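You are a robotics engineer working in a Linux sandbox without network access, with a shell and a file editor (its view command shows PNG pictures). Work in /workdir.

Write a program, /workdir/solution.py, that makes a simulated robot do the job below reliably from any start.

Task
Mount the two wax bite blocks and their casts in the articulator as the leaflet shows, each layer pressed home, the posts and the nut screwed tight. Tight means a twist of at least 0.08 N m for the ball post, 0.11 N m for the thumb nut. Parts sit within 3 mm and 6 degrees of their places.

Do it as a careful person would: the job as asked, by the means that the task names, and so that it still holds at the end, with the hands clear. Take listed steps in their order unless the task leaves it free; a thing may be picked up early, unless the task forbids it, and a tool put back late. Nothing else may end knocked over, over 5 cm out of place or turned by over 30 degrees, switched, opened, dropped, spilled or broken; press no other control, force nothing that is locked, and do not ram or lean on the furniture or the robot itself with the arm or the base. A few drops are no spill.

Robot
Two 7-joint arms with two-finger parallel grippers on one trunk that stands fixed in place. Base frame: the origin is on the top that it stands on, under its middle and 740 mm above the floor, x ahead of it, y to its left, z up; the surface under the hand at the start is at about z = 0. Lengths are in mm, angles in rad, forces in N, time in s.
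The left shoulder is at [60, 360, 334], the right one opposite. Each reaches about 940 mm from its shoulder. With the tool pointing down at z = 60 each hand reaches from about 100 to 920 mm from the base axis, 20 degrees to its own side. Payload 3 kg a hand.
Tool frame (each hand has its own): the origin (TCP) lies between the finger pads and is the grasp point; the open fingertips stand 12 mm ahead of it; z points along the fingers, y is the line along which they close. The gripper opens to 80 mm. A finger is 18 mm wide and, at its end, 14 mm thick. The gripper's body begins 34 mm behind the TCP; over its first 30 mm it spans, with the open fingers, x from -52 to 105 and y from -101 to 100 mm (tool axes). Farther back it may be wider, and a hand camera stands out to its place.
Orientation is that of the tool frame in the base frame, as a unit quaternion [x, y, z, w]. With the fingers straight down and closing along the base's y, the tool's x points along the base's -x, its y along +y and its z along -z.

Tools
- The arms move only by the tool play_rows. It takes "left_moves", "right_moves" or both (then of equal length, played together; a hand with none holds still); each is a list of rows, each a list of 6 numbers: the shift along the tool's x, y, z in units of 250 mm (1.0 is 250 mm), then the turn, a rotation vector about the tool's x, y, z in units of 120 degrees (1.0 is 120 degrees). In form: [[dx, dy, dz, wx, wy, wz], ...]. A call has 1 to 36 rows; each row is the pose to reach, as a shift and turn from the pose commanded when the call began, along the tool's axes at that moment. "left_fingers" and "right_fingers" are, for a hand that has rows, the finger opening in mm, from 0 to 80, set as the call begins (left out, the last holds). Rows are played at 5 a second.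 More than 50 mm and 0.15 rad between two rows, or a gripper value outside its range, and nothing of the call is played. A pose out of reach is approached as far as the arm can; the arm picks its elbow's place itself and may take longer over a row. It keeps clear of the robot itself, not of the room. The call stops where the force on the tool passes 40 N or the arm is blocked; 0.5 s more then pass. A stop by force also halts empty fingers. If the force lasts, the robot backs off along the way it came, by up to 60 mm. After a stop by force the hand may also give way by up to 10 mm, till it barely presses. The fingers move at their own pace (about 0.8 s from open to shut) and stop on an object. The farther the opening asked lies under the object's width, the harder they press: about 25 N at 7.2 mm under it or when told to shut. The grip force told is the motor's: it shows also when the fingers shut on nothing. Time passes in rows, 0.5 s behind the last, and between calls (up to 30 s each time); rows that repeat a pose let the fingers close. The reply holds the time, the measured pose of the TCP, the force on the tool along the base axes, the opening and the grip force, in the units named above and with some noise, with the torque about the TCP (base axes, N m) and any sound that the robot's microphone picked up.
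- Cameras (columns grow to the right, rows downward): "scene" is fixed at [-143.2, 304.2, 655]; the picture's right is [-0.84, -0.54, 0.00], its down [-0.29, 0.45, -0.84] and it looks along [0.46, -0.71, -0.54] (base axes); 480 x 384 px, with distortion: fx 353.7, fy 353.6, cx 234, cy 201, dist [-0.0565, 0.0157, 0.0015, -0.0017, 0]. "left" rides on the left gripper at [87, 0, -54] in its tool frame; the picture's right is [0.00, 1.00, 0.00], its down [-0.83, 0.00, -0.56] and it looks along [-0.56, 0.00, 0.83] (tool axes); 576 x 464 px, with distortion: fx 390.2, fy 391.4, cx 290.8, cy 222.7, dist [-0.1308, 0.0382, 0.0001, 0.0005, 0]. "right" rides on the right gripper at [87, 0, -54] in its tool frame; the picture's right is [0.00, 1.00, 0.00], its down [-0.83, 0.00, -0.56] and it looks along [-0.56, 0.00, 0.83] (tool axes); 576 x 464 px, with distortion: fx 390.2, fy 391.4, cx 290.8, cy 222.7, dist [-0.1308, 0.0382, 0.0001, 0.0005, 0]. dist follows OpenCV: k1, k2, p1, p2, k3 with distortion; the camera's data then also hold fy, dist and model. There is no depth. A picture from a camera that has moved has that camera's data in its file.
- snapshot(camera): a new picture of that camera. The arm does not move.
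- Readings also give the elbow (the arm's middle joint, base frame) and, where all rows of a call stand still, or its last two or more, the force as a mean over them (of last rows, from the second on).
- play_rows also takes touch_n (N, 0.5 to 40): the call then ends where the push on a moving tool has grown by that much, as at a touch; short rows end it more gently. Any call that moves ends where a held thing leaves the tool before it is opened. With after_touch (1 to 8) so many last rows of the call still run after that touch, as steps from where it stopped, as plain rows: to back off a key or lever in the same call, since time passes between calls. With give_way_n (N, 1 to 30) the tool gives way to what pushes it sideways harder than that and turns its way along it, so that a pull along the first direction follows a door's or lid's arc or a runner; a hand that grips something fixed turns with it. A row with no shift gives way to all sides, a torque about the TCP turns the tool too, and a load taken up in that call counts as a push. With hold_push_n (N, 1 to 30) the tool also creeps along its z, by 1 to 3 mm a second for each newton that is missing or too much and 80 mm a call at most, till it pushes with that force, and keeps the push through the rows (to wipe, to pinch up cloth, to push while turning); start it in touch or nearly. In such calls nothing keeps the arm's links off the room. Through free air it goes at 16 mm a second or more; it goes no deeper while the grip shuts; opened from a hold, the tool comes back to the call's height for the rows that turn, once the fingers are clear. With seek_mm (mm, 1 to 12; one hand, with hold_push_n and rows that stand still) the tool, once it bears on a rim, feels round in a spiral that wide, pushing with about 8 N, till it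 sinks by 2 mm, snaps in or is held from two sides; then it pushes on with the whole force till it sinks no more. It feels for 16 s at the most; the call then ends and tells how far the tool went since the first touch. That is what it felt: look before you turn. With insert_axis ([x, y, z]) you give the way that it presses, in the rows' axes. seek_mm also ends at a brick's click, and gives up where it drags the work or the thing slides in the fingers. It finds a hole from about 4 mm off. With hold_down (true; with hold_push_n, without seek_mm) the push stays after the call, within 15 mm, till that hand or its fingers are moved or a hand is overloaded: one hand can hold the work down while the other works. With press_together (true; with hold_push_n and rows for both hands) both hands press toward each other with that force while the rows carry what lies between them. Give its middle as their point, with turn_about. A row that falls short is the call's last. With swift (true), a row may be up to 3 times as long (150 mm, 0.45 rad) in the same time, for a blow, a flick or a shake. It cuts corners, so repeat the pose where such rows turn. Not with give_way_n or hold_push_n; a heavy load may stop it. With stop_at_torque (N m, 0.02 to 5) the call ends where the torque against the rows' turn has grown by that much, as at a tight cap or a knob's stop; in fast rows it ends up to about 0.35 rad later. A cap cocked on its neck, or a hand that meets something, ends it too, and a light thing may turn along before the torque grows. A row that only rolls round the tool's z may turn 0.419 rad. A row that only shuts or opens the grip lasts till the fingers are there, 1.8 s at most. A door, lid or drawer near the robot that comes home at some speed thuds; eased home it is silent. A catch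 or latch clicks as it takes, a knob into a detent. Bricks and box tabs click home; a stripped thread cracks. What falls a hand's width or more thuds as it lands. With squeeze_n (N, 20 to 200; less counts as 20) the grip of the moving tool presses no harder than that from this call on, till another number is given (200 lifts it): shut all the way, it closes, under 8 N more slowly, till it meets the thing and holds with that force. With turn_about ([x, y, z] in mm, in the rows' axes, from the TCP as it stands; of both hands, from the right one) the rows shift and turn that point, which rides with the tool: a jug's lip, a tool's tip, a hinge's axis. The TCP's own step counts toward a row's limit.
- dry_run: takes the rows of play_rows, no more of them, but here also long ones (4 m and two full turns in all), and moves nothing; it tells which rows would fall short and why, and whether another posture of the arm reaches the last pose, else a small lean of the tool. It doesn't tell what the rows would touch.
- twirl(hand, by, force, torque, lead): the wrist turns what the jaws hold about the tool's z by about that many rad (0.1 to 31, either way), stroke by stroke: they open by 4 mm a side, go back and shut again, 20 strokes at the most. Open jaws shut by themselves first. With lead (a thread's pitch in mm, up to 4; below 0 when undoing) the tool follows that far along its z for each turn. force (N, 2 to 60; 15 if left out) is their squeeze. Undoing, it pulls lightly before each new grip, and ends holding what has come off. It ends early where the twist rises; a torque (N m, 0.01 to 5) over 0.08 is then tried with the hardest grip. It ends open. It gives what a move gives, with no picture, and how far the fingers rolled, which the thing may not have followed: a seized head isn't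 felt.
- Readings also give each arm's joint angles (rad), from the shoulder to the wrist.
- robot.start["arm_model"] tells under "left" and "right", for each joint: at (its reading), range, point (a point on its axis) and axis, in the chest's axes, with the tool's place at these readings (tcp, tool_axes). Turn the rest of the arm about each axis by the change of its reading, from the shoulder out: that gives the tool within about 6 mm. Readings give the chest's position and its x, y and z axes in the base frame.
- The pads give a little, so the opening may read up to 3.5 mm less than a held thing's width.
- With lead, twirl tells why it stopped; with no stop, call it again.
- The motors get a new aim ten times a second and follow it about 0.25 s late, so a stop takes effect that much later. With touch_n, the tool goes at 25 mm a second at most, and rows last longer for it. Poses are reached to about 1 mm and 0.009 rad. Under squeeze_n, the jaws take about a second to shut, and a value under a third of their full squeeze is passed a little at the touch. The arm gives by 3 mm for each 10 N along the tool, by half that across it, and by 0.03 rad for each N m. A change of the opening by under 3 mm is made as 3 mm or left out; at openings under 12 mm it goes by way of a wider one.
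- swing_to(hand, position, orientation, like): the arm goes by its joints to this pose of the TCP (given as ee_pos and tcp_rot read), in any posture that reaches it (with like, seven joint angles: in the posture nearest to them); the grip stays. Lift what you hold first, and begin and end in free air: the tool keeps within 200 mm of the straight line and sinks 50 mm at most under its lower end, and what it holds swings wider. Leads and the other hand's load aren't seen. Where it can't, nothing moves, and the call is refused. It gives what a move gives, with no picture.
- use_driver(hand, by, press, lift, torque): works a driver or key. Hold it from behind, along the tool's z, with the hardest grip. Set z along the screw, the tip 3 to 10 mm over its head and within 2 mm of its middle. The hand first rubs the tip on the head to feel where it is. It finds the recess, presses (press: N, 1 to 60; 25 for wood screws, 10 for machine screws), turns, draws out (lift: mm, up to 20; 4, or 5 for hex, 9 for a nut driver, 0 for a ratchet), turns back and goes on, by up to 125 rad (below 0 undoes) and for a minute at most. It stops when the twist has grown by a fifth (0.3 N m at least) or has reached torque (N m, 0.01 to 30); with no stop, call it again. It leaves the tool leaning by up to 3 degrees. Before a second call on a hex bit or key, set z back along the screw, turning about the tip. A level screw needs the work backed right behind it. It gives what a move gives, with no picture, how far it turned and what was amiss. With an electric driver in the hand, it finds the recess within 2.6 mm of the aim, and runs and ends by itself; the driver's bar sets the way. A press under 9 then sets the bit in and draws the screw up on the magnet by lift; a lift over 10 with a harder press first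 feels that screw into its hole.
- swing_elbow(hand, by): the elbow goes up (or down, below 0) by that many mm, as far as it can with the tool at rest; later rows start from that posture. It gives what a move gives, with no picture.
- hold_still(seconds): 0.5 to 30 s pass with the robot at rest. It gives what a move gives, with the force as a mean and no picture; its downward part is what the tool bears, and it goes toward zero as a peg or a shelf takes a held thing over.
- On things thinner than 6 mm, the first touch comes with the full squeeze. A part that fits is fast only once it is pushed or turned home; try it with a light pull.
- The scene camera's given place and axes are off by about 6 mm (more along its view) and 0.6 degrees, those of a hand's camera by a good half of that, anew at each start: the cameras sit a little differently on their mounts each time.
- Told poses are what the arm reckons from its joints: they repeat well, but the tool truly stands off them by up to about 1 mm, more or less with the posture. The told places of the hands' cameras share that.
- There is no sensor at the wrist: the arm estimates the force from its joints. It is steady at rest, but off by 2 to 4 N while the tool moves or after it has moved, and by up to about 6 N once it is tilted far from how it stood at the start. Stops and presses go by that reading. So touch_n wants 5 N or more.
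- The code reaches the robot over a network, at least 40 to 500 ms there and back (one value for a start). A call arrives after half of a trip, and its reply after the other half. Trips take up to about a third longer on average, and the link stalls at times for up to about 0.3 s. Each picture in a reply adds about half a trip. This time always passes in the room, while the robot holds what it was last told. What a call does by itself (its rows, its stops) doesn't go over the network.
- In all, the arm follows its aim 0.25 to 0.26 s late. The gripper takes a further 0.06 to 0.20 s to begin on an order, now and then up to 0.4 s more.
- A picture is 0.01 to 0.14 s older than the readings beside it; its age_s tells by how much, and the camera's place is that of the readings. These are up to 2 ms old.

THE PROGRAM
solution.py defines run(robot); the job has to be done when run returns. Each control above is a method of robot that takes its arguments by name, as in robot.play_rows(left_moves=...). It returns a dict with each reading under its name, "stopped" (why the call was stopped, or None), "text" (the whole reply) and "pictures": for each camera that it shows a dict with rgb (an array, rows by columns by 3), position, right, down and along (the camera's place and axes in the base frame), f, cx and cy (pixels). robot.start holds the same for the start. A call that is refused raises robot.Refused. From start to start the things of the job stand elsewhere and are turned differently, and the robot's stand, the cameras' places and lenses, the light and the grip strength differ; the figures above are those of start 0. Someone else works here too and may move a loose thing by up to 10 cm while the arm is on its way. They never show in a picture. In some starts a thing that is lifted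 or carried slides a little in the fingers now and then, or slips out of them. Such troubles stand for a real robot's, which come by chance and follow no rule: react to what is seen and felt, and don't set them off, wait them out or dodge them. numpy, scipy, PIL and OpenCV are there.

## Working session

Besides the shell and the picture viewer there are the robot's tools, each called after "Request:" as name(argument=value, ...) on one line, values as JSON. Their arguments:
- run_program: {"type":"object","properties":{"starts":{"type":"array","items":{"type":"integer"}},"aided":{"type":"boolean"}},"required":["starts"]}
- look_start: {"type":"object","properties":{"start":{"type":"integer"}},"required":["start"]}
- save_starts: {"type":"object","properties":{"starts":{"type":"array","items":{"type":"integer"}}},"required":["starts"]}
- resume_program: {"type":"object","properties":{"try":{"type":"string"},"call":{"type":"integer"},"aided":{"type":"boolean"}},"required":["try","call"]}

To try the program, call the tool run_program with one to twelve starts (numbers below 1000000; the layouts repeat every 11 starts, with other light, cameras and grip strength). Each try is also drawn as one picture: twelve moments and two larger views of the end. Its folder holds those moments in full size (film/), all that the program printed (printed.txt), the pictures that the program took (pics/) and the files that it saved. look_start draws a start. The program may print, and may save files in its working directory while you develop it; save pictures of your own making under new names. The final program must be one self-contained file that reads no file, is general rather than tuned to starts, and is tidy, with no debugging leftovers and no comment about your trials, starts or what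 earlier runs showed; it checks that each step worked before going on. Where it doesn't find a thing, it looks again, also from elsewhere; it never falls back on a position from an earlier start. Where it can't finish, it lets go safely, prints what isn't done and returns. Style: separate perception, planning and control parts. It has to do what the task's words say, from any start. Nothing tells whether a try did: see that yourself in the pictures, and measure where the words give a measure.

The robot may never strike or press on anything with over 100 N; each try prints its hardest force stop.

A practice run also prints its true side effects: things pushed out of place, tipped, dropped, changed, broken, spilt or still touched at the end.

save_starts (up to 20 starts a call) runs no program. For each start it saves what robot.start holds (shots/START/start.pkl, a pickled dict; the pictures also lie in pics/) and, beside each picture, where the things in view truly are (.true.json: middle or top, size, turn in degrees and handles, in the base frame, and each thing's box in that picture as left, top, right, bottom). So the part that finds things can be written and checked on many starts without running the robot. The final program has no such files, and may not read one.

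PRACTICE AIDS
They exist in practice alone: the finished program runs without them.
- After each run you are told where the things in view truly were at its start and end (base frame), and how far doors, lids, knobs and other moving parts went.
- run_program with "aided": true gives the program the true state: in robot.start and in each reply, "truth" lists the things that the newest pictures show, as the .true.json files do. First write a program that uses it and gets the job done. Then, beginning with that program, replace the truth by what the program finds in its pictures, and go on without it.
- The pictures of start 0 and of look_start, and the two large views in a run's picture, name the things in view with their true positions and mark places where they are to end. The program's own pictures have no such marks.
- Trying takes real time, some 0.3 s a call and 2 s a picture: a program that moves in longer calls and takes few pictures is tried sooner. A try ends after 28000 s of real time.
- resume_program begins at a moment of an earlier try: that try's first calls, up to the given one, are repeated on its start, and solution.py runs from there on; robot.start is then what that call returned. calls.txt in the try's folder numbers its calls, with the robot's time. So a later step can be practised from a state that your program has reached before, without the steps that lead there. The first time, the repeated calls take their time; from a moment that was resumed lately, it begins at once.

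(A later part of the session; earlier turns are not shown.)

```bash
cd /workdir; cat src/20_models.py src/33_detect.py src/35_survey.py
```

```text
# ----------------------------------------------------------------------------------------------
# The kit. In a part's frame x runs across, y to the rear and z up from where the part rests.
# ----------------------------------------------------------------------------------------------

KEYS = ((18, 13), (-18, 13), (0, -16))
STUDS = ((50, 64), (-50, 64))
PEG = (0, -68)
PLATE_OUTLINE = mirrored([(0, -29), (15.3, -27.9), (24.1, -24.9), (30.1, -19.9), (33.7, -12.8), (34.9, 0),
                          (33.7, 12.8), (30.1, 19.9), (24.1, 24.9), (15.3, 27.9), (0, 29)])
CAST_OUTLINE = mirrored([(0, -30.4), (19, -24.9), (33, 2), (33, 20), (25, 28.5)])
CAST_ARCH = [(0, -22), (8.5, -18.4), (15, -9.6), (19.6, 1), (22, 11), (23.5, 23.5)]
WAX_ARCH = [(0, -15.2), (7.6, -12), (14.3, -4.6), (18.7, 5.3), (21.6, 15.5), (23.5, 27.4)]


def keys(z, places=KEYS):
    return [lathe([(3.5, z), (3.2, z + 2.5), (2, z + 5)], x, y, 10) for x, y in places]


def spot(radius, z, x=0, y=0):
    return lathe([(radius, z), (radius, z + 0.05)], x, y, 12)


def heel(side):
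    angles = np.arange(8) * np.pi / 4
    return [np.c_[side * (x + half_width * np.cos(angles)), np.full(8, y), z + half_height * np.sin(angles)]
            for x, half_width, y, z, half_height in ((23.1, 13.2, 21, 15.1, 7.6), (23.8, 9.9, 29, 14.6, 4.9),
                                                     (24.2, 5.5, 33.6, 11.6, 5.5))]


MESHES = {
    "base": Mesh(
        slab(rounded(mirrored([(22, -90), (40, -20), (40, 35), (66, 46), (66, 80)]), 4), 3.5, 13, (0, 60)),
        spot(6.8, 13), *keys(13), lathe([(3.9, 13), (3.6, 16), (2.2, 19)], *PEG, 10),
        *[lathe([(3, 13), (3, 21.5), (2, 22.5)], x, y, 10) for x, y in STUDS]),
    "white plate": Mesh(prism(PLATE_OUTLINE, [(1, 0), (1, 6.5), (0.93, 13.5), (0.99, 19), (0.985, 20)]), *keys(20)),
    "horseshoe cast": Mesh(
        prism(CAST_OUTLINE, [(1, 0), (1, 6.8)]), heel(1), heel(-1),
        sweep(CAST_ARCH, [(8.2, 6.6), (12.8, 14.9), (12.1, 17.6), (-7.9, 19.8), (-12.2, 15), (-8.1, 6.7)]),
        sweep(CAST_ARCH, [(6.4, 19.4), (4.8, 24.9), (3, 26.4), (-3.8, 26.4), (-4.3, 25.3), (-7.7, 19.6)], 0.9, 17)),
    "horseshoe block": Mesh(
        sweep(WAX_ARCH, [(9.3, 0.9), (8.3, 5.8), (-7.9, 6.5), (-9.6, 1.2)]),
        sweep(WAX_ARCH, [(8.2, 5.8), (5.7, 13), (5.9, 17), (4.4, 20.2), (-5, 20.2), (-6.4, 17), (-6, 12), (-8, 5.8)], 0.93)),
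    "palate block": Mesh(
        sweep(WAX_ARCH, [(9.3, 20.1), (7, 15.5), (-6.1, 11.8), (-9.5, 19.7)]),
        sweep(WAX_ARCH, [(6.7, 15.5), (4.9, 3.2), (4.2, 0.8), (-4.6, 0.8), (-6.4, 3.5), (-6.6, 13.1)], 0.94),
        [np.c_[np.array([15.1, 6.3, -6.3, -15.1]) * scale, np.full(4, y), [19.2, 20, 20, 19.2]]
         for scale, y in ((0.3, -8), (1, 26))]),
    "keyed cast": Mesh(
        prism(CAST_OUTLINE, [(1, 8.8), (1, 21.3)]), *keys(21.3),
        sweep([(0, -20), (7, -17.5), (13, -11), (17.5, -2), (20.5, 9), (22, 21)],
              [(6.5, 8.8), (4.5, 2), (0, 0), (-4.5, 2), (-6.5, 8.8)], 1, 11)),
    "blue plate": Mesh(
        prism(PLATE_OUTLINE, [(0.99, 0), (1, 1.5), (1, 6.5), (0.91, 10), (0.99, 14.8)]),
        prism(PLATE_OUTLINE, [(1, 14.8), (1, 20.2)]), *keys(20.2, [(0, 18)]),
        lathe([(3, 20.2), (3, 36), (2, 37)], sides=10)),
    "post": Mesh(lathe([(9, 0), (9, 66), (9.4, 66.5), (9.4, 93), (3, 101), (3, 107), (4.3, 108.5), (5, 111),
                        (4.3, 113.5), (2.5, 115.3), (0.5, 116)])),
    "incisal table": Mesh(lathe([(14.7, 0), (14.5, 9.5), (16, 9.6), (16, 13)], sides=28)),
    "top arm": Mesh(
        slab(rounded(mirrored([(12, -81), (16, -30), (16, 40), (62, 52), (62, 76)]), 3), 9.2, 17, (0, 60)),
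        *[spot(3.4, 17, 0, y) for y in (0, 18, PEG[1])], lathe([(8.8, 0), (8.8, 9.2)], *PEG, 12),
        *[lathe([(10.2, 0), (10.2, 9.2)], x, y, 12) for x, y in STUDS]),
    "thumb nut": Mesh(lathe([(8, 0), (8, 4), (13.1, 4.1), (13.1, 14.8)], sides=24), spot(3.2, 14.8)),
    "incisal pin": Mesh(lathe([(0.8, 0), (2.9, 5), (2.9, 113), (7, 113.1), (7, 127)], sides=14)),
    "rack": Mesh(block((-22, 22), (-78, 78), (0, 34))),
}


# ----------------------------------------------------------------------------------------------
# The hand, in the tool frame
# ----------------------------------------------------------------------------------------------

DOWN = turn("y", 180)
PAD_CENTRE = 3.0
PALM_BOXES = np.array([
    ((-19, -100, -60), (19, 100, -35)), ((-25, -102, -112), (25, 102, -60)), ((-31, -45, -112), (31, 45, -60)),
    ((-52, -19, -84), (0, 19, -45)), ((-47, -30, -190), (47, 30, -110)), ((-33, -47, -190), (33, 47, -110)),
    ((-38, -93, -162), (38, 0, -112)), ((-6, 0, -127), (6, 104, -110))], float)
CAMERA_BOXES = np.array([
    ((0, -8, -100), (55, 8, -78)), ((55, -8, -90), (80, 8, -66)),
    ((76, -18, -84), (105, 18, -47)), ((100, -18, -76), (114, 18, -58))], float)
HAND_BOXES = np.vstack([PALM_BOXES, CAMERA_BOXES])
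FINGER_PAD = ((8.7, 0.1, 9.6, -5.6), (8.5, 0.2, 9.6, 9.7), (5.8, 0.2, 10.2, 11.9))
FINGER_BACK = ((8.8, 9.6, 14.4, -5.8), (8.7, 9.5, 14.3, 8.5), (7.3, 9.8, 14.5, 10.8))
FINGER_SHANK = ((10, 23, 33, -34), (9.2, 8.2, 15.5, -5.9))


def finger_mesh(opening, pieces=(FINGER_PAD, FINGER_BACK, FINGER_SHANK)):
    return Mesh(*[[[(x, side * (opening / 2 + y), z) for x, y in ((w, inner), (w, outer), (-w, outer), (-w, inner))]
                   for w, inner, outer, z in piece] for piece in pieces for side in (1, -1)])


def finger_boxes(opening):
    one = np.array([((-9, 0, -6), (9, 14.5, 12)), ((-10, 8, -20), (10, 24, -6)), ((-10, 16, -34), (10, 33, -20))])
    one = one + (0, opening / 2, 0)
    return np.vstack([one, np.sort(one * (1, -1, 1), axis=1)])


def gripper_boxes(opening):
    return np.vstack([HAND_BOXES, finger_boxes(opening)])


# ----------------------------------------------------------------------------------------------
# Perception, part 2: finding the parts by their colours and shapes
# ----------------------------------------------------------------------------------------------

# Logarithms of red over green and of blue over green, counted from those of the mat.
HUES = {"mat": (0, 0), "grey": (0.16, 0.08), "teal": (-0.085, 0.05), "wax": (0.88, 0.32), "blue": (-0.29, 0.51),
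        "brass": (0.29, -0.4), "wood": (0.26, -0.15), "stone": (-0.03, 0.25), "orange": (0.9, -0.4)}
# The hue of each part, and the height at which it shows its outline from above.
LOOKS = {"base": ("grey", 10), "top arm": ("grey", 14), "white plate": ("grey", 18), "incisal table": ("grey", 10),
         "horseshoe cast": ("teal", 14), "keyed cast": ("teal", 17), "horseshoe block": ("wax", 8),
         "palate block": ("wax", 14), "blue plate": ("blue", 20), "thumb nut": ("brass", 11), "rack": ("wood", 30)}
CELL = 2.0
GRID = np.stack(np.meshgrid(np.arange(0, 640, CELL), np.arange(-900, 900, CELL), indexing="ij"), -1)


def hue_of(view):
    red, green, blue = np.log(cv2.GaussianBlur(view.rgb, (0, 0), 1.2) + 6).transpose(2, 0, 1)
    return np.dstack([red - green, blue - green])


def mat_hue(views):
    """The hue in which one camera shows the mat: the commonest among the greenest third of its pictures."""
    hues = np.vstack([hue_of(view)[::4, ::4].reshape(-1, 2) for view in views])
    centre = np.median(hues[hues[:, 0] < np.quantile(hues[:, 0], 0.33)], axis=0)
    for _ in range(8):
        centre = hues[np.linalg.norm(hues - centre, axis=1) < 0.06].mean(0)
    return centre


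def filled(size, triangles):
    mask = np.zeros(size[::-1], np.uint8)
    for triangle in np.rint(triangles * 4).astype(np.int32):
        cv2.fillConvexPoly(mask, triangle, 1, shift=2)
    return mask


def silhouette(view, mesh, pose):
    return filled(view.size, view.project(apply(pose, mesh.points))[mesh.faces])


def disc(radius):
    return cv2.getStructuringElement(cv2.MORPH_ELLIPSE, (2 * int(radius) + 1,) * 2)


def own_fingers(view):
    return finger_mesh(view.opening), view.tool


def radius_of(mesh):
    return float(np.linalg.norm(mesh.points[:, :2], axis=1).max())


class Overview:
    """Pictures from above, as (view, hue of the mat in it), and what they tell about each cell of the grid."""

    def __init__(self, shots):
        self.views, self.shares, self.unhidden = [view for view, _ in shots], [], []
        for view, mat in shots:
            misfit = ((hue_of(view)[:, :, None] - mat - list(HUES.values())) ** 2).sum(-1)
            shares = np.exp(-(misfit - misfit.min(-1, keepdims=True)) / 0.003)
            shares = (shares / shares.sum(-1, keepdims=True)).astype(np.float32)
            self.shares.append(dict(zip(HUES, shares.transpose(2, 0, 1))))
            self.unhidden.append(1 - cv2.dilate(silhouette(view, *own_fingers(view)), disc(12)).astype(np.float32))

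    def plan(self, images, z):
        """One image for each view, laid onto the plane at this height with the steepest view on top; NaN where unseen."""
        points, total, weights = np.dstack([GRID, np.full(GRID.shape[:2], z)]), 0, 0
        for view, image, unhidden in zip(self.views, images, self.unhidden):
            pixels = view.project(points)
            weight = view.inside(pixels) * sample(unhidden, pixels) * unit(view.camera[:3, 3] - points)[..., 2] ** 24
            total, weights = total + weight * sample(image, pixels), weights + weight
        return (total / np.where(weights > 1e-12, weights, np.nan)).astype(np.float32)

    def guesses(self, kind, count=3):
        """The (match, pose) pairs where a patch of the part's hue and outline lies on the mat."""
        (hue, z), mesh = LOOKS[kind], MESHES[kind]
        own, mat = (self.plan([shares[name] for shares in self.shares], z) for name in (hue, "mat"))
        inner, outer = np.nan_to_num(own, nan=0.4), np.nan_to_num((1 - own + mat) / 2, nan=0.4)
        middle = int(radius_of(mesh) / CELL) + 6
        yaws, matches = range(0, 1 if kind in ROUND else 360, 10), []
        for yaw in yaws:
            corners = apply(turn("z", yaw), mesh.points)[:, 1::-1] / CELL + middle
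            shape = filled((2 * middle + 1,) * 2, corners[mesh.faces])
            core, rim = cv2.erode(shape, disc(1)), cv2.dilate(shape, disc(4)) - cv2.dilate(shape, disc(1))
            matches.append(cv2.filter2D(inner, -1, core / core.sum()) * cv2.filter2D(outer, -1, rim / rim.sum()))
        best, index, found = np.max(matches, 0), np.argmax(matches, 0), []
        while len(found) < count and best.max() > 0.35:
            cell = np.unravel_index(best.argmax(), best.shape)
            found.append((float(best[cell]), shift(*GRID[cell]) @ turn("z", yaws[index[cell]])))
            best[np.linalg.norm(GRID - GRID[cell], axis=-1) < 40] = 0
        return found

    def fit(self, mesh, guess, doubt, hiders=(), count=2):
        """Fit a mesh in the views that look down on it most steeply."""
        views = [view for view in self.views if view.inside(view.project(guess[:3, 3]), 10)]
        views.sort(key=lambda view: unit(guess[:3, 3] - view.camera[:3, 3])[2])
        return fit_edges([(view, mesh, [own_fingers(view), *hiders]) for view in views[:count]], guess, doubt)

    def mat(self, bodies):
        """The share of bare mat in each cell, if these (mesh, pose) bodies were taken away."""
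        covers = [cv2.dilate(sum(silhouette(view, *body) for body in bodies), disc(6)) > 0 for view in self.views]
        return self.plan([np.maximum(shares["mat"], cover) for shares, cover in zip(self.shares, covers)], 0)


# ----------------------------------------------------------------------------------------------
# Perception, part 3: what stands where
# ----------------------------------------------------------------------------------------------

TRUNK = np.c_[np.linspace((-30, 0, 0), (-90, 0, 500), 12), np.full(12, 65)]
LEAFLET_LEAN, LEAFLET_HEIGHT = 30.0, 270.0


def best_fit(fits):
    return max(fits, key=lambda fit: fit.support)


def camera_correction(views):
    """How a hand camera truly sits on its mount, told from where the finger pads show in pictures from one pose."""
    tool, camera = views[0].tool, views[0].camera
    scenes = [(view, finger_mesh(view.opening, (FINGER_PAD,)), []) for view in views]
    offsets = itertools.product((-5, 0, 5), (-9, -3, 3, 9), (-10, 0, 10))
    guesses = [camera @ shift(*offset) @ inverse(camera) @ tool for offset in offsets]
    fit = best_fit(fit_edges(scenes, guess, (2, 2, 4, 0.05, 0.05, 0.05), frame=camera) for guess in guesses)
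    fit = fit_edges(scenes, fit.pose, (3, 3, 5, 0.25, 0.25, 0.3), frame=camera, search=False)
    return replace(fit, pose=inverse(CAMERA_MOUNT) @ inverse(fit.pose) @ camera)


def fit_widening(scenes, guess, doubt, frame=None):
    """Fit near the guess, and farther from it if that finds clearly more edges."""
    near, far = (fit_edges(scenes, guess, np.multiply(doubt, scale), frame) for scale in (1, 3))
    if far.support > near.support + 0.05:
        return best_fit([near, fit_edges(scenes, far.pose, doubt, frame)])
    return near


def measure_held(view, part, in_hand):
    """The pose of a held part in the tool frame."""
    doubt = (1.0, 1, 0.7, 2, 0.4, 0) if part.kind in RACK_HOLES else (2, 1, 1, 2.5, 2, 2)
    fit = fit_widening([(view, part.mesh, [own_fingers(view)])], view.tool @ in_hand, doubt, view.tool)
    if fit.support < 0.33:
        raise Setback(f"the {part.name} does not sit in the fingers as it was taken")
    return inverse(view.tool) @ fit.pose


def standing_doubt(part, reach):
    """How far a part that stands on the bench or in the rack may be off a guess."""
    lean = 2.5 if part is PIN else 0.1
    return reach, reach, 0.5, lean, lean, 0 if part.round else 1.5 * reach


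def union_mesh(parts):
    return Mesh(*[apply(part.seat, loft) for part in parts for loft in part.mesh.lofts])


def room_map(free, balls):
    """For each cell of the grid, how far it is to a cell that is not free or lies under a ball."""
    free = free.astype(np.uint8)
    for row, column, radius in np.rint(np.c_[balls[:, :2] - GRID[0, 0], balls[:, 3] + 1] / CELL).astype(int).tolist():
        cv2.circle(free, (column, row), radius, 0, -1)
    return cv2.distanceTransform(free, cv2.DIST_L2, 5) * CELL


def in_map(cells, points):
    index = np.clip(np.rint((points - GRID[0, 0]) / CELL).astype(int), 0, np.subtract(cells.shape, 1))
    return cells[index[..., 0], index[..., 1]]


class Bench:
    """The poses of the parts, balls (x, y, z, radius) that fill everything else, and the cells of bare mat."""

    def __init__(self, pedestals):
        self.pedestals = pedestals
        self.things, self.fixtures, self.bare = {}, TRUNK, np.zeros(GRID.shape[:2], bool)

    # From above

    def survey(self, overview, mounted):
        """Find the articulator with its mounted parts, the loose parts, and what else is in the way."""
        built, loose = [BASE, *mounted], [part for part in LEAFLET if part not in mounted]
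        base = self.find_stand(overview, BASE, union_mesh(built))
        found = {part: base @ part.seat for part in built}
        if any(part.kind in RACK_HOLES for part in loose):
            found[RACK] = self.find_stand(overview, RACK, RACK.mesh)
        hiders = [(part.mesh, pose) for part, pose in found.items()]
        finds = [(match + overview_fit.support, part, overview_fit.pose) for part in loose
                 for match, guess in self.guesses(overview, part, found)
                 for overview_fit in [overview.fit(part.mesh, guess, standing_doubt(part, 3), hiders)]]
        for merit, part, pose in sorted(finds, key=lambda find: -find[0]):
            if merit > 1.22 and part not in found and all(distance(pose, found.get(other, NOWHERE)) > 15 for other in loose):
                found[part] = self.by_keys(overview, part, pose)
        missing = [part.name for part in loose if part not in found]
        if missing:
            raise NotFound(f"not found: the {' and the '.join(missing)}")
        self.things.update(found)
        self.map_room(overview.mat([(part.mesh, pose) for part, pose in self.things.items()]))

    def find_stand(self, overview, part, mesh):
        guesses = [pose for _, pose in overview.guesses(part.kind)] + ([self.things[part]] if part in self.things else [])
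        fit = best_fit([Fit(NOWHERE), *(overview.fit(mesh, guess, standing_doubt(part, 3)) for guess in guesses)])
        if fit.support < 0.5:
            raise NotFound(f"not found: the {part.name}")
        return fit.pose

    def guesses(self, overview, part, found):
        """The (match, pose) pairs that are worth a fit: by hue and shape or in the rack, and where it was left."""
        if part.kind in RACK_HOLES:
            guesses = [(0.65, hole) for hole in rack_holes(part, found)]
        else:
            guesses = overview.guesses(part.kind)
        if part in self.things and on_articulator(part, self.things):
            guesses.append((0.75, found[BASE] @ inverse(self.things[BASE]) @ self.things[part]))
        return guesses

    @staticmethod
    def by_keys(overview, part, pose):
        """A plate looks the same when turned half round, but for its keys."""
        if part.kind not in KEY_MARKS:
            return pose
        ways = [overview.fit(part.mesh, pose @ turn("z", yaw), standing_doubt(part, 3)).pose for yaw in (0, 180)]
        return max(ways, key=lambda way: overview.fit(KEY_MARKS[part.kind], way, (0.7, 0.7, 0.3, 0.1, 0.1, 2)).support)

    def map_room(self, mat):
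        """The leaflet leans back from the far end of the mat. Other things are taken to be low near the articulator
        and tall away from it."""
        base, (x, y) = self.things[BASE][:2, 3], GRID.transpose(2, 0, 1)
        self.bare = mat > 0.5
        foot = np.median((x * self.bare).max(0)[np.abs(y[0] - base[1]) < 180])
        along, z = (side.ravel() for side in np.meshgrid(np.arange(-700, 700, 15), np.arange(0, LEAFLET_HEIGHT, 12)))
        leaflet = np.c_[foot + 11 + z * np.tan(np.radians(LEAFLET_LEAN)), along, z, np.full(len(z), 10)]
        taken = cv2.morphologyEx((mat < 0.5).astype(np.uint8), cv2.MORPH_OPEN, disc(2))
        cells = GRID[::6, ::6][taken[::6, ::6] > 0]
        cells = cells[(cells[:, 0] < foot - 10) & (cdist(cells, self.pedestals[:, :2]).min(1) > 100)]
        heights = np.clip(1.5 * (np.linalg.norm(cells - base, axis=1) - 350), 30, 240)
        tops = np.c_[cells, heights - 9, np.full(len(cells), 9)]
        self.fixtures = joined([TRUNK, leaflet, tops, tops[heights > 100] * (1, 1, 0.55, 1)])

    def free_spots(self, part, *layouts):
        """Poses on the mat in which the part has most room in all of these layouts, the best first."""
        balls = joined([self.pedestals, self.fixtures, *(placed_balls(other.mesh, pose) for things in layouts
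                                                         for other, pose in without(things, part).items())])
        balls = balls[balls[:, 2] < 200]
        to_any, to_tall = room_map(self.bare, balls), room_map(np.ones_like(self.bare), balls[balls[:, 2] + balls[:, 3] > 55])
        spots = GRID[::5, ::5][to_any[::5, ::5] > 10]
        spots, found = spots[np.linalg.norm(spots - self.things[BASE][:2, 3], axis=1) < 400], []
        for yaw in (0,) if part.round else yaw_of(self.things[part]) + np.arange(0, 360, 45):
            room = in_map(to_any, spots[:, None] + placed_balls(part.mesh, turn("z", yaw))[:, :2]).min(1)
            merit = np.where(room > 8, np.minimum(room, 30) + np.minimum(in_map(to_tall, spots), 125) / 2, 0)
            for rank in range(8):
                if merit.max(initial=0) > 0:
                    spot = spots[merit.argmax()]
                    found.append((rank, -merit.max(), shift(*spot) @ turn("z", yaw)))
                    merit[np.linalg.norm(spots - spot, axis=1) < 45] = 0
        return [pose for *_, pose in sorted(found, key=lambda item: item[:2])]

    # From close by

    def hiders(self, view, *parts):
        """The bodies that may hide these parts."""
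        return [own_fingers(view), *((other.mesh, pose) for other, pose in self.things.items()
                                     if other not in parts and distance(pose, self.things[parts[0]]) < 220)]

    def locate(self, view, part, doubt=None, pivot=0.0):
        """Measure a part near where it is taken to be; its lean is in doubt about a point so far up its axis."""
        guess = self.things[part]
        fit = fit_widening([(view, part.mesh, self.hiders(view, part))], guess, doubt or standing_doubt(part, 2.5),
                           guess @ shift(z=pivot))
        if fit.support < 0.4:
            raise Setback(f"the {part.name} is not where it was")
        self.things[part] = fit.pose
        return fit.pose

    def locate_standing(self, view, part):
        """Measure a part that is to be taken; the foot of one in the rack is where its hole is."""
        if rack_hole_at(part, self.things[part], self.things) is None:
            return self.locate(view, part)
        self.locate(view, RACK)
        self.things[part] = min(rack_holes(part, self.things), key=functools.partial(distance, self.things[part]))
        return self.locate(view, part, standing_doubt(part, 0.4 if part is PIN else 1.0))

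    def locate_articulator(self, view, part):
        """Measure the base together with what has been mounted on it before this part."""
        scene = (view, union_mesh(before(part)), self.hiders(view, *before(part)))
        fit = fit_edges([scene], at_height(level(self.things[BASE]), 0.2), (2, 2, 0.7, 0.05, 0.05, 1))
        if fit.support < 0.36:
            raise Setback("the articulator is not where it was")
        self.things.update({other: level(fit.pose) @ other.seat for other in before(part)})

    def inspect(self, view, part):
        """Measure a part that has been put on the articulator, and the articulator in the same picture."""
        self.locate_articulator(view, part)
        if part is PIN:
            return self.locate(view, PIN, (1, 1, 1, 1.5, 1.5, 0), PIN.lead_in - 8)
        return self.locate(view, part, (1, 1, 2, 1, 1, 0 if part.round else 2))
```

```bash
cd /workdir; cat dev/rig.py; cat dev/e8.py; cat solution.py; cat /tmp/t.sh; cat /tmp/p.py; ls runs | tail -30
```

```text
"""Development harness: traces the job into trace.txt, logs pictures and fits, prints a short summary."""
import sys,time,pickle,os,re,traceback,glob,shutil; sys.path.insert(0,'/workdir/dev')
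import core
from lib2 import *
np.set_printoptions(precision=1,suppress=True,linewidth=220)
LOG=[]; R=None; OUT=open('trace.txt','w',buffering=1); J=None
def say(*a): print(f'[{R.n} {R.now:.0f}s]',*a,file=OUT)
def fmt(h): return f'{h.side[0]} w{h.grip.width:.0f}{"a" if h.grip.aside else ""} y{h.yaw:.0f} t{h.tilt} r{h.roll:.0f}' if h else '-'
def show(x):
    if isinstance(x,Part): return x.name
    if isinstance(x,Hold): return fmt(x)
    if isinstance(x,Arm): return x.side
    if isinstance(x,Move): return f'<{x.part.name} {x.cost:.1f} {fmt(x.take)} > {fmt(x.put)} @{show(x.goal)}>'
    if isinstance(x,np.ndarray): return str(np.r_[x[:3,3],yaw_of(x),lean_of(x)]) if x.shape==(4,4) else str(x)
    if isinstance(x,(tuple,list)): return '('+', '.join(map(show,x))+')'
    if isinstance(x,float): return f'{x:.2f}'
    if isinstance(x,(View,dict,Overview)) or callable(x): return '.'
    return str(x)[:60]
def trace(cls,*names,after=False):
    for n in names:
        def wrap_(f,n=n):
            def g(self,*a,**k):
                if not after: say(n,*map(show,a))
                o=f(self,*a,**k)
                if after and o is not None: say(n,*map(show,a),'->',show(o))
                return o
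            return g
        if hasattr(cls,n): setattr(cls,n,wrap_(getattr(cls,n)))
def watch_fit(name):
    f0=getattr(core,name)
    def fit(scenes,pose,doubt,frame=None,**k):
        f=f0(scenes,pose,doubt,frame,**k); who=sys._getframe(1).f_code.co_name; fr=pose if frame is None else frame
        if who in('<genexpr>','fit','fit_widening'): return f
        say(f'     fit {who} s={f.support:.2f} n={f.count} d={xyzr(inverse(fr)@f.pose@inverse(pose)@fr)}')
        if LOG: LOG[-1]['fits'].append((who,scenes[0][1].lofts,pose,f.pose,f.support,[(m.lofts,p) for m,p in scenes[0][2][:2]]))
        return f
    setattr(core,name,fit)
watch_fit('fit_edges'); watch_fit('fit_widening')
class Rig(Spy):
    def __init__(s,r,n=0): super().__init__(r); s.n=n; s.now=0
    def __getattr__(s,name):
        f=getattr(s.r,name)
        def g(**k):
            s.n+=1
            try: o=f(**k)
            except s.Refused as e: say(f'   ! refused {name}:',e); raise
            s.take(o); s.last=o; s.now=o.get('time') or s.now
            if name=='dry_run' and 'fall short' in o['text']: say('   ! dry',o['text'][:300])
            e=extra(o['text']) if name not in('snapshot','dry_run') else ' '.join(name+' '+h for h in re.findall('heard:.*',o['text']))
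            if e.strip() and not(name=='twirl' and 'stopped' not in e and 'heard' not in e): say('   !',e[:200])
            return o
        return g
_look=Arm.look
def look(a):
    v=_look(a); LOG.append(dict(pic=R.last['pictures'][a.side],cor=a.correction,w=a.opening,truth=R.last.get('truth'),side=a.side,n=R.n,fits=[])); return v
Arm.look=look
_press=Arm.press
def press_(a,limit,floor,*r,**k):
    F0=a.force; g=a.glide; rows=[]
    def glide(*x,**y):
        o=g(*x,**y); rows.append(f'{a.pose[2,3]-floor:.1f}:{(a.force-F0)[2]:.0f}({np.linalg.norm((a.force-F0)[:2]):.0f})'); return o
    a.glide=glide
    try: o=_press(a,limit,floor,*r,**k)
    finally: del a.glide
    say('   press over floor',' '.join(rows)); return o
Arm.press=press_
_grasp=Arm.grasp
def grasp(a,sq): _grasp(a,sq); say(f'   grasp w={a.opening} f={R.last[a.side+"_grasp_force"]}')
Arm.grasp=grasp
_init=Setback.__init__
def init(s,*a): _init(s,*a); say('SETBACK',*a)
Setback.__init__=init
def truth_line(parts):
    if 'base' not in R.T: return ''
    B=inverse(tpose(R.T['base'])); o=[]
    for p in parts:
        ts=[t for t in (R.__dict__.get('posts',[]) if p.kind=='post' else [R.T.get(p.kind)]) if t]
        if not ts: continue
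        d,t=min(((inverse(p.seat)@B@tpose(dict(t,yaw=t.get('yaw',0))),t) for t in ts),key=lambda x:np.linalg.norm(x[0][:3,3]))
        o.append(f"{p.kind[:3]+p.kind.split()[-1][0]} {d[0,3]:.0f},{d[1,3]:.0f},{d[2,3]:.0f}"+('' if p.round else f' y{yaw_of(d):.0f}')+(f" t{t.get('tilt')}" if t.get('tilt') else ''))
    return ' | '.join(o)
_mount=Job.mount
def mount(j,part):
    say('=====',part.name); _mount(j,part); say('TRUE',truth_line([*j.mounted,part]),'loose',j.written_off)
    pickle.dump(dict(n=R.n,things={k.name:v for k,v in j.things.items()},fix=j.bench.fixtures,bare=j.bench.bare,arms={k:(a.correction,a.mat) for k,a in j.arms.items()},sounds=j.sounds,off=j.written_off),open(f'state{len(j.mounted)+1}.pkl','wb'))
Job.mount=mount
trace(Hands,'take','set_down','survey','come_clear'); trace(Job,'put_on','tighten','push_home'); trace(Job,'rock_home',after=True)
trace(Planner,'towards_mounting','towards_room','turning','push',after=True); trace(Job,'lower',after=True)
_inspect=Bench.inspect
def inspect(b,view,part):
    o=_inspect(b,view,part); say('inspect',part.name,show(off_seat(part,b.things))); return o
Bench.inspect=inspect
def begin(robot,n=0):
    global R,J
    R=Rig(robot,n); J=Job(R); return J
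def restore(j,run,done):
    s=pickle.load(open(f'/workdir/runs/{run}/state{done}.pkl','rb')); R.n=s['n']
    j.things.update({p:s['things'][p.name] for p in(BASE,RACK,*LEAFLET)}); j.bench.fixtures,j.bench.bare=s['fix'],s['bare']; j.mounted+=LEAFLET[:done]; j.sounds+=s['sounds']; j.written_off=s['off']
    for k,a in j.arms.items(): a.correction,a.mat=s['arms'][k]
def finish():
    pickle.dump(LOG,open('log.pkl','wb')); print(f'{R.now:.0f}s',J.sounds.count('snap'),'snaps',J.sounds.count('pop'),'pops',J.sounds.count('thud'),'thuds',truth_line(LEAFLET))
def run(robot):
    j=begin(robot)
    try: j.run()
    except Exception: traceback.print_exc(file=OUT); print(traceback.format_exc()[-400:])
    finally: finish()
import sys; sys.path.insert(0,'/workdir/dev')
from rig import *
import rig
O=open('x.txt','w',buffering=1)
class X:
    def __init__(s,robot,side,parts=LEAFLET[2:6]):
        s.j=begin(robot); s.a=s.j.arms[side]; s.R=rig.R; s.n=0; s.parts=parts; s.zero()
    def still(s,t=0.6): s.a.note(s.R.hold_still(seconds=t))
    def zero(s): s.still(); a=s.a; s.P=a.pose; s.F=a.force; s.T=a.torque
    def state(s):
        a=s.a; Rm=s.P[:3,:3].T; d=inverse(s.P)@a.pose
        snd=' '.join(s.j.sounds[s.n:]); s.n=len(s.j.sounds)
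        return np.r_[d[:3,3],np.degrees(spin_of(d))],np.r_[Rm@(a.force-s.F),Rm@(a.torque-s.T)],snd
    def show(s,tag):
        p,F,snd=s.state(); f=lambda v,p:' '.join(f'{x:.{p}f}' for x in v)
        print(f'{tag}: p {f(p,1)} F {f(F[:3],1)} T {f(F[3:],2)} w{s.a.opening:.1f} {snd} {(s.a.stopped or "")[:40]}',file=O)
        return snd
    def step(s,x=0,y=0,z=0,rx=0,ry=0,rz=0,rest=3,**k):
        row=[x/250,y/250,z/250,rx/120,ry/120,rz/120]; s.a.play([row]*rest,**k)
    def go(s,n,axis,d,stop='',limit=99):
        i='x y z rx ry rz'.split().index(axis); out=[]
        for k in range(n):
            s.step(**{axis:d}); p,F,snd=s.state(); out.append(f'{p[i]:.1f}:{F[i]:.{1 if i<3 else 2}f}'+(f' {snd.upper()}' if snd else ''))
            if (stop and stop in snd) or s.a.stopped or F[i]*-np.sign(d)>limit: break
        print(f'{axis}{d:+}',' '.join(out),(s.a.stopped or '')[:40],file=O); return k+1
    def say(s,*a): print(*a,file=O)
    def truth(s):
        s.a.listen(s.R.snapshot(camera='scene')); print('  T',truth_line(s.parts),file=O)
import sys; sys.path.insert(0,'/workdir/dev')
from e8 import *
def run(robot):
    x=X(robot,'left'); a=x.a
    def sweep(tag,z1,n,dx=0,dy=0,rx=0,ry=0,rz=0):
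        rows=[[dx*np.cos(k*1.9)/250,dy*np.sin(k*1.9)/250,z/250,rx*np.sin(k*1.3)/120,ry*np.cos(k*1.3)/120,rz*np.sin(k*2.2)/120] for k,z in enumerate(np.linspace(0,z1,n))]+[[0,0,z1/250,0,0,0]]
        a.play(rows); x.show(tag)
    x.go(6,'z',-1)
    for tag,k in (('plain',{}),('yaw',dict(rz=1.5)),('xy',dict(dx=1,dy=1)),('tilt',dict(rx=1.5,ry=1.5)),('all',dict(dx=1.5,dy=1.5,rx=2,ry=2,rz=2))):
        sweep(tag+' down',6,34,**k); sweep(tag+' up',-6,34,**k)
    x.go(16,'z',1.5,limit=25); x.truth()
#!/bin/bash
# compact trace: t.sh RUN from-pattern lines
grep -v "fit locate_articulator s=0.[5-9]\| take \|put_on\|come_clear\|grasp w" /workdir/runs/$1/trace.txt | sed -n "/$2/,\$p" | sed 's/; the commanded pose.*//; s/towards_mounting [a-z -]*\. -> //; s/  */ /g' | cut -c1-${4:-210} | head -${3:-60}
import re
def sub(f,a,b,n=1):
    s=open('/workdir/src/'+f).read(); assert s.count(a)>=1,(f,a[:60]); assert n==0 or s.count(a)==n,(f,a[:60],s.count(a)); open('/workdir/src/'+f,'w').write(s.replace(a,b))
def cut(f,start,end,new):
    s=open('/workdir/src/'+f).read(); i=s.index(start); j=s.index(end,i) if end else len(s); open('/workdir/src/'+f,'w').write(s[:i]+new+s[j:])
036_start46
037_start46
039_start40
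040_start41
040_start42
040_start43
040_start45
040_start47
040_start48
040_start50
040_start51
041_start42
042_start42
043_start52
043_start53
043_start54
043_start55
043_start56
043_start57
043_start58
043_start59
044_start56
045_start56
046_start56
047_start56
048_start56
049_start56
050_start56
051_start57
052_start56
```

```bash
cd /workdir/runs; for r in 040_start41 040_start42 040_start45 040_start47 040_start48 040_start50 040_start51; do echo == $r; sed -n '/===== thumb nut/,/===== incisal pin/p' $r/trace.txt | grep -v "fit \|grasp w\|take \|towards" | sed 's/; the commanded pose.*//; s/  */ /g' | cut -c1-170 | head -14; done
```

```text
== 040_start41
== 040_start42
== 040_start45
== 040_start47
== 040_start48
== 040_start50
== 040_start51
```

```bash
cd /workdir/runs; ls 040_start47; grep -n twirl 040_start47/calls.txt | tail -32 | cut -c1-260 | head -6; grep -n twirl 040_start47/calls.txt | tail -3 | cut -c1-400; cat 037_start46/x.txt 2>/dev/null | cut -c1-250 | head -50
```

```text
calls.txt
film
film.png
pics
printed.txt
solution.py
trace.txt
```

```bash
cd /workdir/runs; for r in $(ls); do n=$(grep -c twirl $r/calls.txt 2>/dev/null); [ "${n:-0}" -gt 20 ] && echo $r $n $(ls $r | tr '\n' ' '); done; head -c 1500 043_start57/calls.txt; ls 037_start46 036_start46
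```

```text
027_start3 22 calls.txt film film.png log.pkl pics printed.txt solution.py
028_start3 33 calls.txt film film.png log.pkl pics printed.txt solution.py state.pkl
029_start3 33 calls.txt film film.png log.pkl pics printed.txt solution.py
030_start3 52 calls.txt film film.png log.pkl pics printed.txt solution.py
032_start23 62 calls.txt film film.png log.pkl pics printed.txt solution.py state1.pkl state10.pkl state11.pkl state12.pkl state2.pkl state3.pkl state4.pkl state5.pkl state6.pkl state7.pkl state8.pkl state9.pkl trace.txt
032_start27 55 calls.txt film film.png log.pkl pics printed.txt solution.py state1.pkl state10.pkl state11.pkl state12.pkl state2.pkl state3.pkl state4.pkl state5.pkl state6.pkl state7.pkl state8.pkl state9.pkl trace.txt
034_start44 74 calls.txt film film.png log.pkl pics printed.txt solution.py state1.pkl state10.pkl state11.pkl state2.pkl state3.pkl state4.pkl state5.pkl state6.pkl state7.pkl state8.pkl state9.pkl trace.txt
034_start46 70 calls.txt film film.png log.pkl pics printed.txt solution.py state1.pkl state10.pkl state2.pkl state3.pkl state4.pkl state5.pkl state6.pkl state7.pkl state8.pkl state9.pkl trace.txt
034_start49 63 calls.txt film film.png log.pkl pics printed.txt solution.py state1.pkl state10.pkl state2.pkl state3.pkl state4.pkl state5.pkl state6.pkl state7.pkl state8.pkl state9.pkl trace.txt
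035_start46 37 calls.txt film film.png pics printed.txt solution.py trace.txt
036_start46 40 calls.txt film film.png pics printed.txt solution.py trace.txt
037_start46 63 calls.txt film film.png pics printed.txt solution.py trace.txt
043_start52 82 calls.txt film film.png log.pkl pics printed.txt solution.py state1.pkl state10.pkl state11.pkl state12.pkl state2.pkl state3.pkl state4.pkl state5.pkl state6.pkl state7.pkl state8.pkl state9.pkl trace.txt
043_start53 65 calls.txt film film.png log.pkl pics printed.txt solution.py state1.pkl state10.pkl state11.pkl state12.pkl state2.pkl state3.pkl state4.pkl state5.pkl state6.pkl state7.pkl state8.pkl state9.pkl trace.txt
043_start54 58 calls.txt film film.png log.pkl pics printed.txt solution.py state1.pkl state10.pkl state11.pkl state2.pkl state3.pkl state4.pkl state5.pkl state6.pkl state7.pkl state8.pkl state9.pkl trace.txt
043_start55 89 calls.txt film film.png log.pkl pics printed.txt solution.py state1.pkl state10.pkl state11.pkl state12.pkl state2.pkl state3.pkl state4.pkl state5.pkl state6.pkl state7.pkl state8.pkl state9.pkl trace.txt
043_start56 68 calls.txt film film.png log.pkl pics printed.txt solution.py state1.pkl state10.pkl state11.pkl state12.pkl state2.pkl state3.pkl state4.pkl state5.pkl state6.pkl state7.pkl state8.pkl state9.pkl trace.txt
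043_start57 61 calls.txt film film.png log.pkl pics printed.txt solution.py state1.pkl state10.pkl state11.pkl state12.pkl state2.pkl state3.pkl state4.pkl state5.pkl state6.pkl state7.pkl state8.pkl state9.pkl trace.txt
043_start58 69 calls.txt film film.png log.pkl pics printed.txt solution.py state1.pkl state10.pkl state11.pkl state12.pkl state2.pkl state3.pkl state4.pkl state5.pkl state6.pkl state7.pkl state8.pkl state9.pkl trace.txt
1 1.3 s play_rows
2 4.1 s swing_to
3 6.5 s play_rows
4 8.8 s swing_to
5 11.0 s play_rows
6 11.2 s snapshot
7 13.4 s play_rows
8 13.6 s snapshot
9 15.8 s play_rows
10 16.0 s snapshot
11 20.6 s play_rows
12 20.9 s snapshot
13 23.0 s play_rows
14 23.3 s snapshot
15 25.4 s play_rows
16 25.7 s snapshot
17 29.9 s swing_to
18 30.2 s snapshot
19 32.9 s swing_to
20 33.2 s snapshot
21 35.2 s swing_to
22 35.5 s snapshot
23 37.5 s swing_to
24 39.5 s swing_to
25 39.8 s snapshot
26 41.9 s swing_to
27 42.2 s snapshot
28 44.9 s swing_to
29 45.1 s snapshot
30 70.9 s play_rows
31 73.7 s swing_to
32 77.4 s swing_to
33 77.7 s dry_run
34 77.9 s snapshot
35 81.7 s play_rows
36 83.7 s play_rows
37 85.3 s play_rows
38 88.5 s play_rows
39 90.4 s swing_to
40 90.7 s dry_run
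41 92.8 s play_rows
42 93.1 s snapshot
43 95.0 s play_rows
44 96.3 s play_rows
45 97.7 s play_rows
46 99.1 s play_rows
47 100.5 s play_rows
48 101.9 s play_rows
49 103.2 s play_rows
50 104.6 s play_rows
51 106.1 s play_rows
52 107.5 s play_rows
53 108.9 s play_rows
54 110.2 s play_rows
55 111.6 s play_rows
56 113.0 s play_rows
57 114.4 s play_rows
58 116.0 s play_rows
59 118.2 s play_rows
60 121.3 s play_rows
61 121.6 s snapshot
62 125.4 s play_rows
63 128.4 s swing_to
64 128.7 s dry_run
65 128.9 s snapshot
66 132.6 s play_rows
67 134.3 s play_rows
68 135.9 s play_rows
69 139.1 s play_rows
70 141.0 s swing_to
71 141.3 s dry_run
72 143.5 s play_rows
73 143.7 s snapshot
74 145.4 s play_rows
75 146.8 s play_rows
76 148.4 s play_rows
77036_start46:
calls.txt
film
film.png
pics
printed.txt
solution.py
trace.txt

037_start46:
calls.txt
film
film.png
pics
printed.txt
solution.py
trace.txt
```

```bash
cd /workdir/runs; for r in 032_start23 032_start27 034_start44 034_start46 034_start49; do echo == $r; sed -n '/tighten thumb nut/,/===== incisal pin/p' $r/trace.txt | grep -v "fit \|grasp w\|take \|towards" | sed 's/; the commanded pose.*//; s/  */ /g' | cut -c1-190 | head -9; done; cat 037_start46/solution.py | head -40; cut -c1-200 037_start46/printed.txt | head -40
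```

```text
== 032_start23
[510 1066s] tighten thumb nut
[510 1066s] turning thumb nut . -> (l w26 y100 t0 r0, 90)
[513 1073s] off_seat . thumb nut -> [ 0.6 -0.8 6.5 0.3 1.3]
[564 1354s] ! fingers rolled: 0.384 | strokes: 2 | stopped: the twist at the wrist rose to the torque asked for
[567 1359s] off_seat . thumb nut -> [-0.4 -0.5 0.4 -0.7 1.3]
[567 1359s] TRUE whip -0,-0,0 y0 | horc -0,-0,0 y0 | horb 1,-0,-1 y0 | palb 1,-0,0 y-1 | keyc 1,0,-0 y-1 | blup 1,0,-0 y-1 | posp 1,-0,0 | posp 1,0,0 | inct 0,-0,0 | topa 1,1,-0 y1 | thun 1,
[567 1359s] ===== incisal pin
== 032_start27
[454 990s] tighten thumb nut
[454 990s] turning thumb nut . -> (l w26 y120 t0 r0, 90)
[456 990s] off_seat . thumb nut -> [-0.1 -0.2 6.9 0. 7. ]
[507 1277s] ! fingers rolled: 0.75 | strokes: 2 | stopped: the twist at the wrist rose to the torque asked for
[509 1280s] off_seat . thumb nut -> [-0.9 -0.1 0.6 1. 17.1]
[509 1280s] TRUE whip 0,-0,-0 y0 | horc 0,-0,-0 y0 | horb -2,-0,-1 y-6 | palb -2,-0,-0 y-6 | keyc -2,0,-0 y-5 | blup -2,0,-1 y-6 | posp 0,0,-0 | posp 0,-0,-0 | inct -0,-0,-0 | topa -1,1,-1 y
[509 1280s] ===== incisal pin
== 034_start44
[523 1336s] tighten thumb nut
[523 1336s] turning thumb nut . -> (r w26 y130 t0 r0, 90)
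[528 1348s] inspect thumb nut [ 0.1 -0. 6.6 0.2 0.7]
[553 1490s] ! heard: pop | fingers rolled: 1.047 | strokes: 1 | stopped: it has come off its thread and is still held
[554 1493s] ! heard: snap
[581 1656s] ! fingers rolled: 0.209 | strokes: 2 | stopped: the twist at the wrist rose to the torque asked for
[584 1661s] inspect thumb nut [-0.4 -0.7 0.9 -0.4 0.8]
[584 1661s] TRUE whip 0,-0,0 y1 | horc 0,-0,0 y1 | horb -0,-0,-1 y1 | palb 0,-0,0 y2 | keyc 0,-0,-0 y0 | blup 0,-0,-0 y0 | posp -0,1,0 | posp -0,-0,0 | inct 1,-0,0 | topa 1,-1,-0 y1 | thun 0
[584 1661s] ===== incisal pin
== 034_start46
[473 996s] tighten thumb nut
[473 996s] turning thumb nut . -> (l w26 y110 t0 r0, 90)
[476 998s] inspect thumb nut [-0.1 -0.3 6.3 0. 1. ]
[485 1039s] ! heard: pop | fingers rolled: 0.367 | strokes: 1 | stopped: it has come off its thread and is still held
[486 1040s] ! heard: snap
[489 1058s] ! heard: pop | fingers rolled: 1.571 | strokes: 2
[529 1282s] ! fingers rolled: 0.209 | strokes: 2 | stopped: the twist at the wrist rose to the torque asked for
[532 1287s] inspect thumb nut [-0.8 -1. 0.8 -0.8 1.4]
[532 1287s] push_home blue-topped plate 29
== 034_start49
[461 1004s] tighten thumb nut
[461 1004s] turning thumb nut . -> (l w26 y290 t0 r0, 90)
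[464 1007s] inspect thumb nut [0.2 0.1 6.5 0.2 0.7]
[467 1016s] ! heard: pop | fingers rolled: 0.192 | strokes: 1 | stopped: it has come off its thread and is still held
[517 1300s] ! fingers rolled: 0.035 | strokes: 2 | stopped: the twist at the wrist rose to the torque asked for
[520 1304s] inspect thumb nut [-0.4 1. 0.9 -0.9 0.9]
[520 1304s] push_home blue-topped plate 29
[520 1304s] push blue-topped plate . -> l w0 y270 t0 r0
[525 1311s] SETBACK the articulator is not where it was
import sys; sys.path.insert(0,'/workdir/dev')
from e8 import *
def run(robot):
    x=X(robot,'left'); a=x.a; tool=a.pose
    for i in range(9):
        a.twirl(90,20,0.165)
        if 'pop' in x.j.sounds: x.show('popped'); break
        a.glide(above(tool,-(i+1)*0.25),spin_pace=8.4,rest=2)
    for k in range(8):
        a.glide(above(a.pose,-1.0),rest=2)
        if 'snap' in x.show('press'): break
    a.open_to(34); h=-0.75
    for i in range(34):
        t=x.R.now
        a.glide(above(tool,h),spin_pace=8.4,rest=2); a.grasp(20); F=a.force
        a.glide(above(a.pose,-2.5),rest=2); f=(a.force-F)[2]
        done=a.twirl(86,20,0.165); h-=86/360
        s=' '.join(x.j.sounds[x.n:]); x.n=len(x.j.sounds)
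        print(f'{i}:{f:.0f}N z{tool[2,3]-a.pose[2,3]:.1f} {x.R.now-t:.0f}s',re.sub('fingers rolled: |strokes: ','',extra(x.R.last['text']))[:40],s,end=' ; ')
        if done: break
    x.truth()
press: p -0.4 -0.2 3.2 r 0.0 0.5 0.3 F 0.7 -0.8 0.5 T -0.14 -0.02 0.29 w37.6  
press: p -0.5 -0.2 4.3 r 0.0 0.5 0.3 F 0.6 -0.8 0.2 T -0.25 0.00 0.33 w37.6  
press: p -0.3 -0.1 5.4 r 0.0 0.5 0.3 F 0.7 -0.9 0.5 T -0.31 -0.10 0.24 w37.6  
press: p -0.3 -0.3 6.4 r 0.0 0.5 0.3 F 0.6 -0.7 0.2 T -0.25 -0.07 0.21 w37.6  
press: p -0.5 -0.0 7.4 r 0.0 0.5 0.3 F 0.2 -0.2 -0.1 T -0.16 -0.05 0.20 w37.6  
press: p -0.4 0.1 8.4 r 0.0 0.5 0.3 F 0.3 0.1 0.3 T -0.04 0.02 0.13 w37.6  
press: p -0.3 0.0 9.4 r 0.0 0.5 0.3 F 0.6 0.1 0.6 T -0.17 -0.04 0.08 w37.6  
press: p -0.3 -0.1 9.5 r 0.2 0.4 0.3 F 0.8 0.4 -1.9 T -0.11 -0.05 0.07 w37.6  
0:4N z1.6 12s 1.501 | 2  ; 1:7N z1.0 15s 1.501 | 2  ; 2:4N z2.0 14s 1.501 | 2  ; 3:4N z2.3 14s 1.501 | 2  ; 4:4N z2.4 12s heard: pop | 1.047 | 1 | stopped: it has pop ; 5:4N z2.6 12s 1.501 | 2 snap ; 
```

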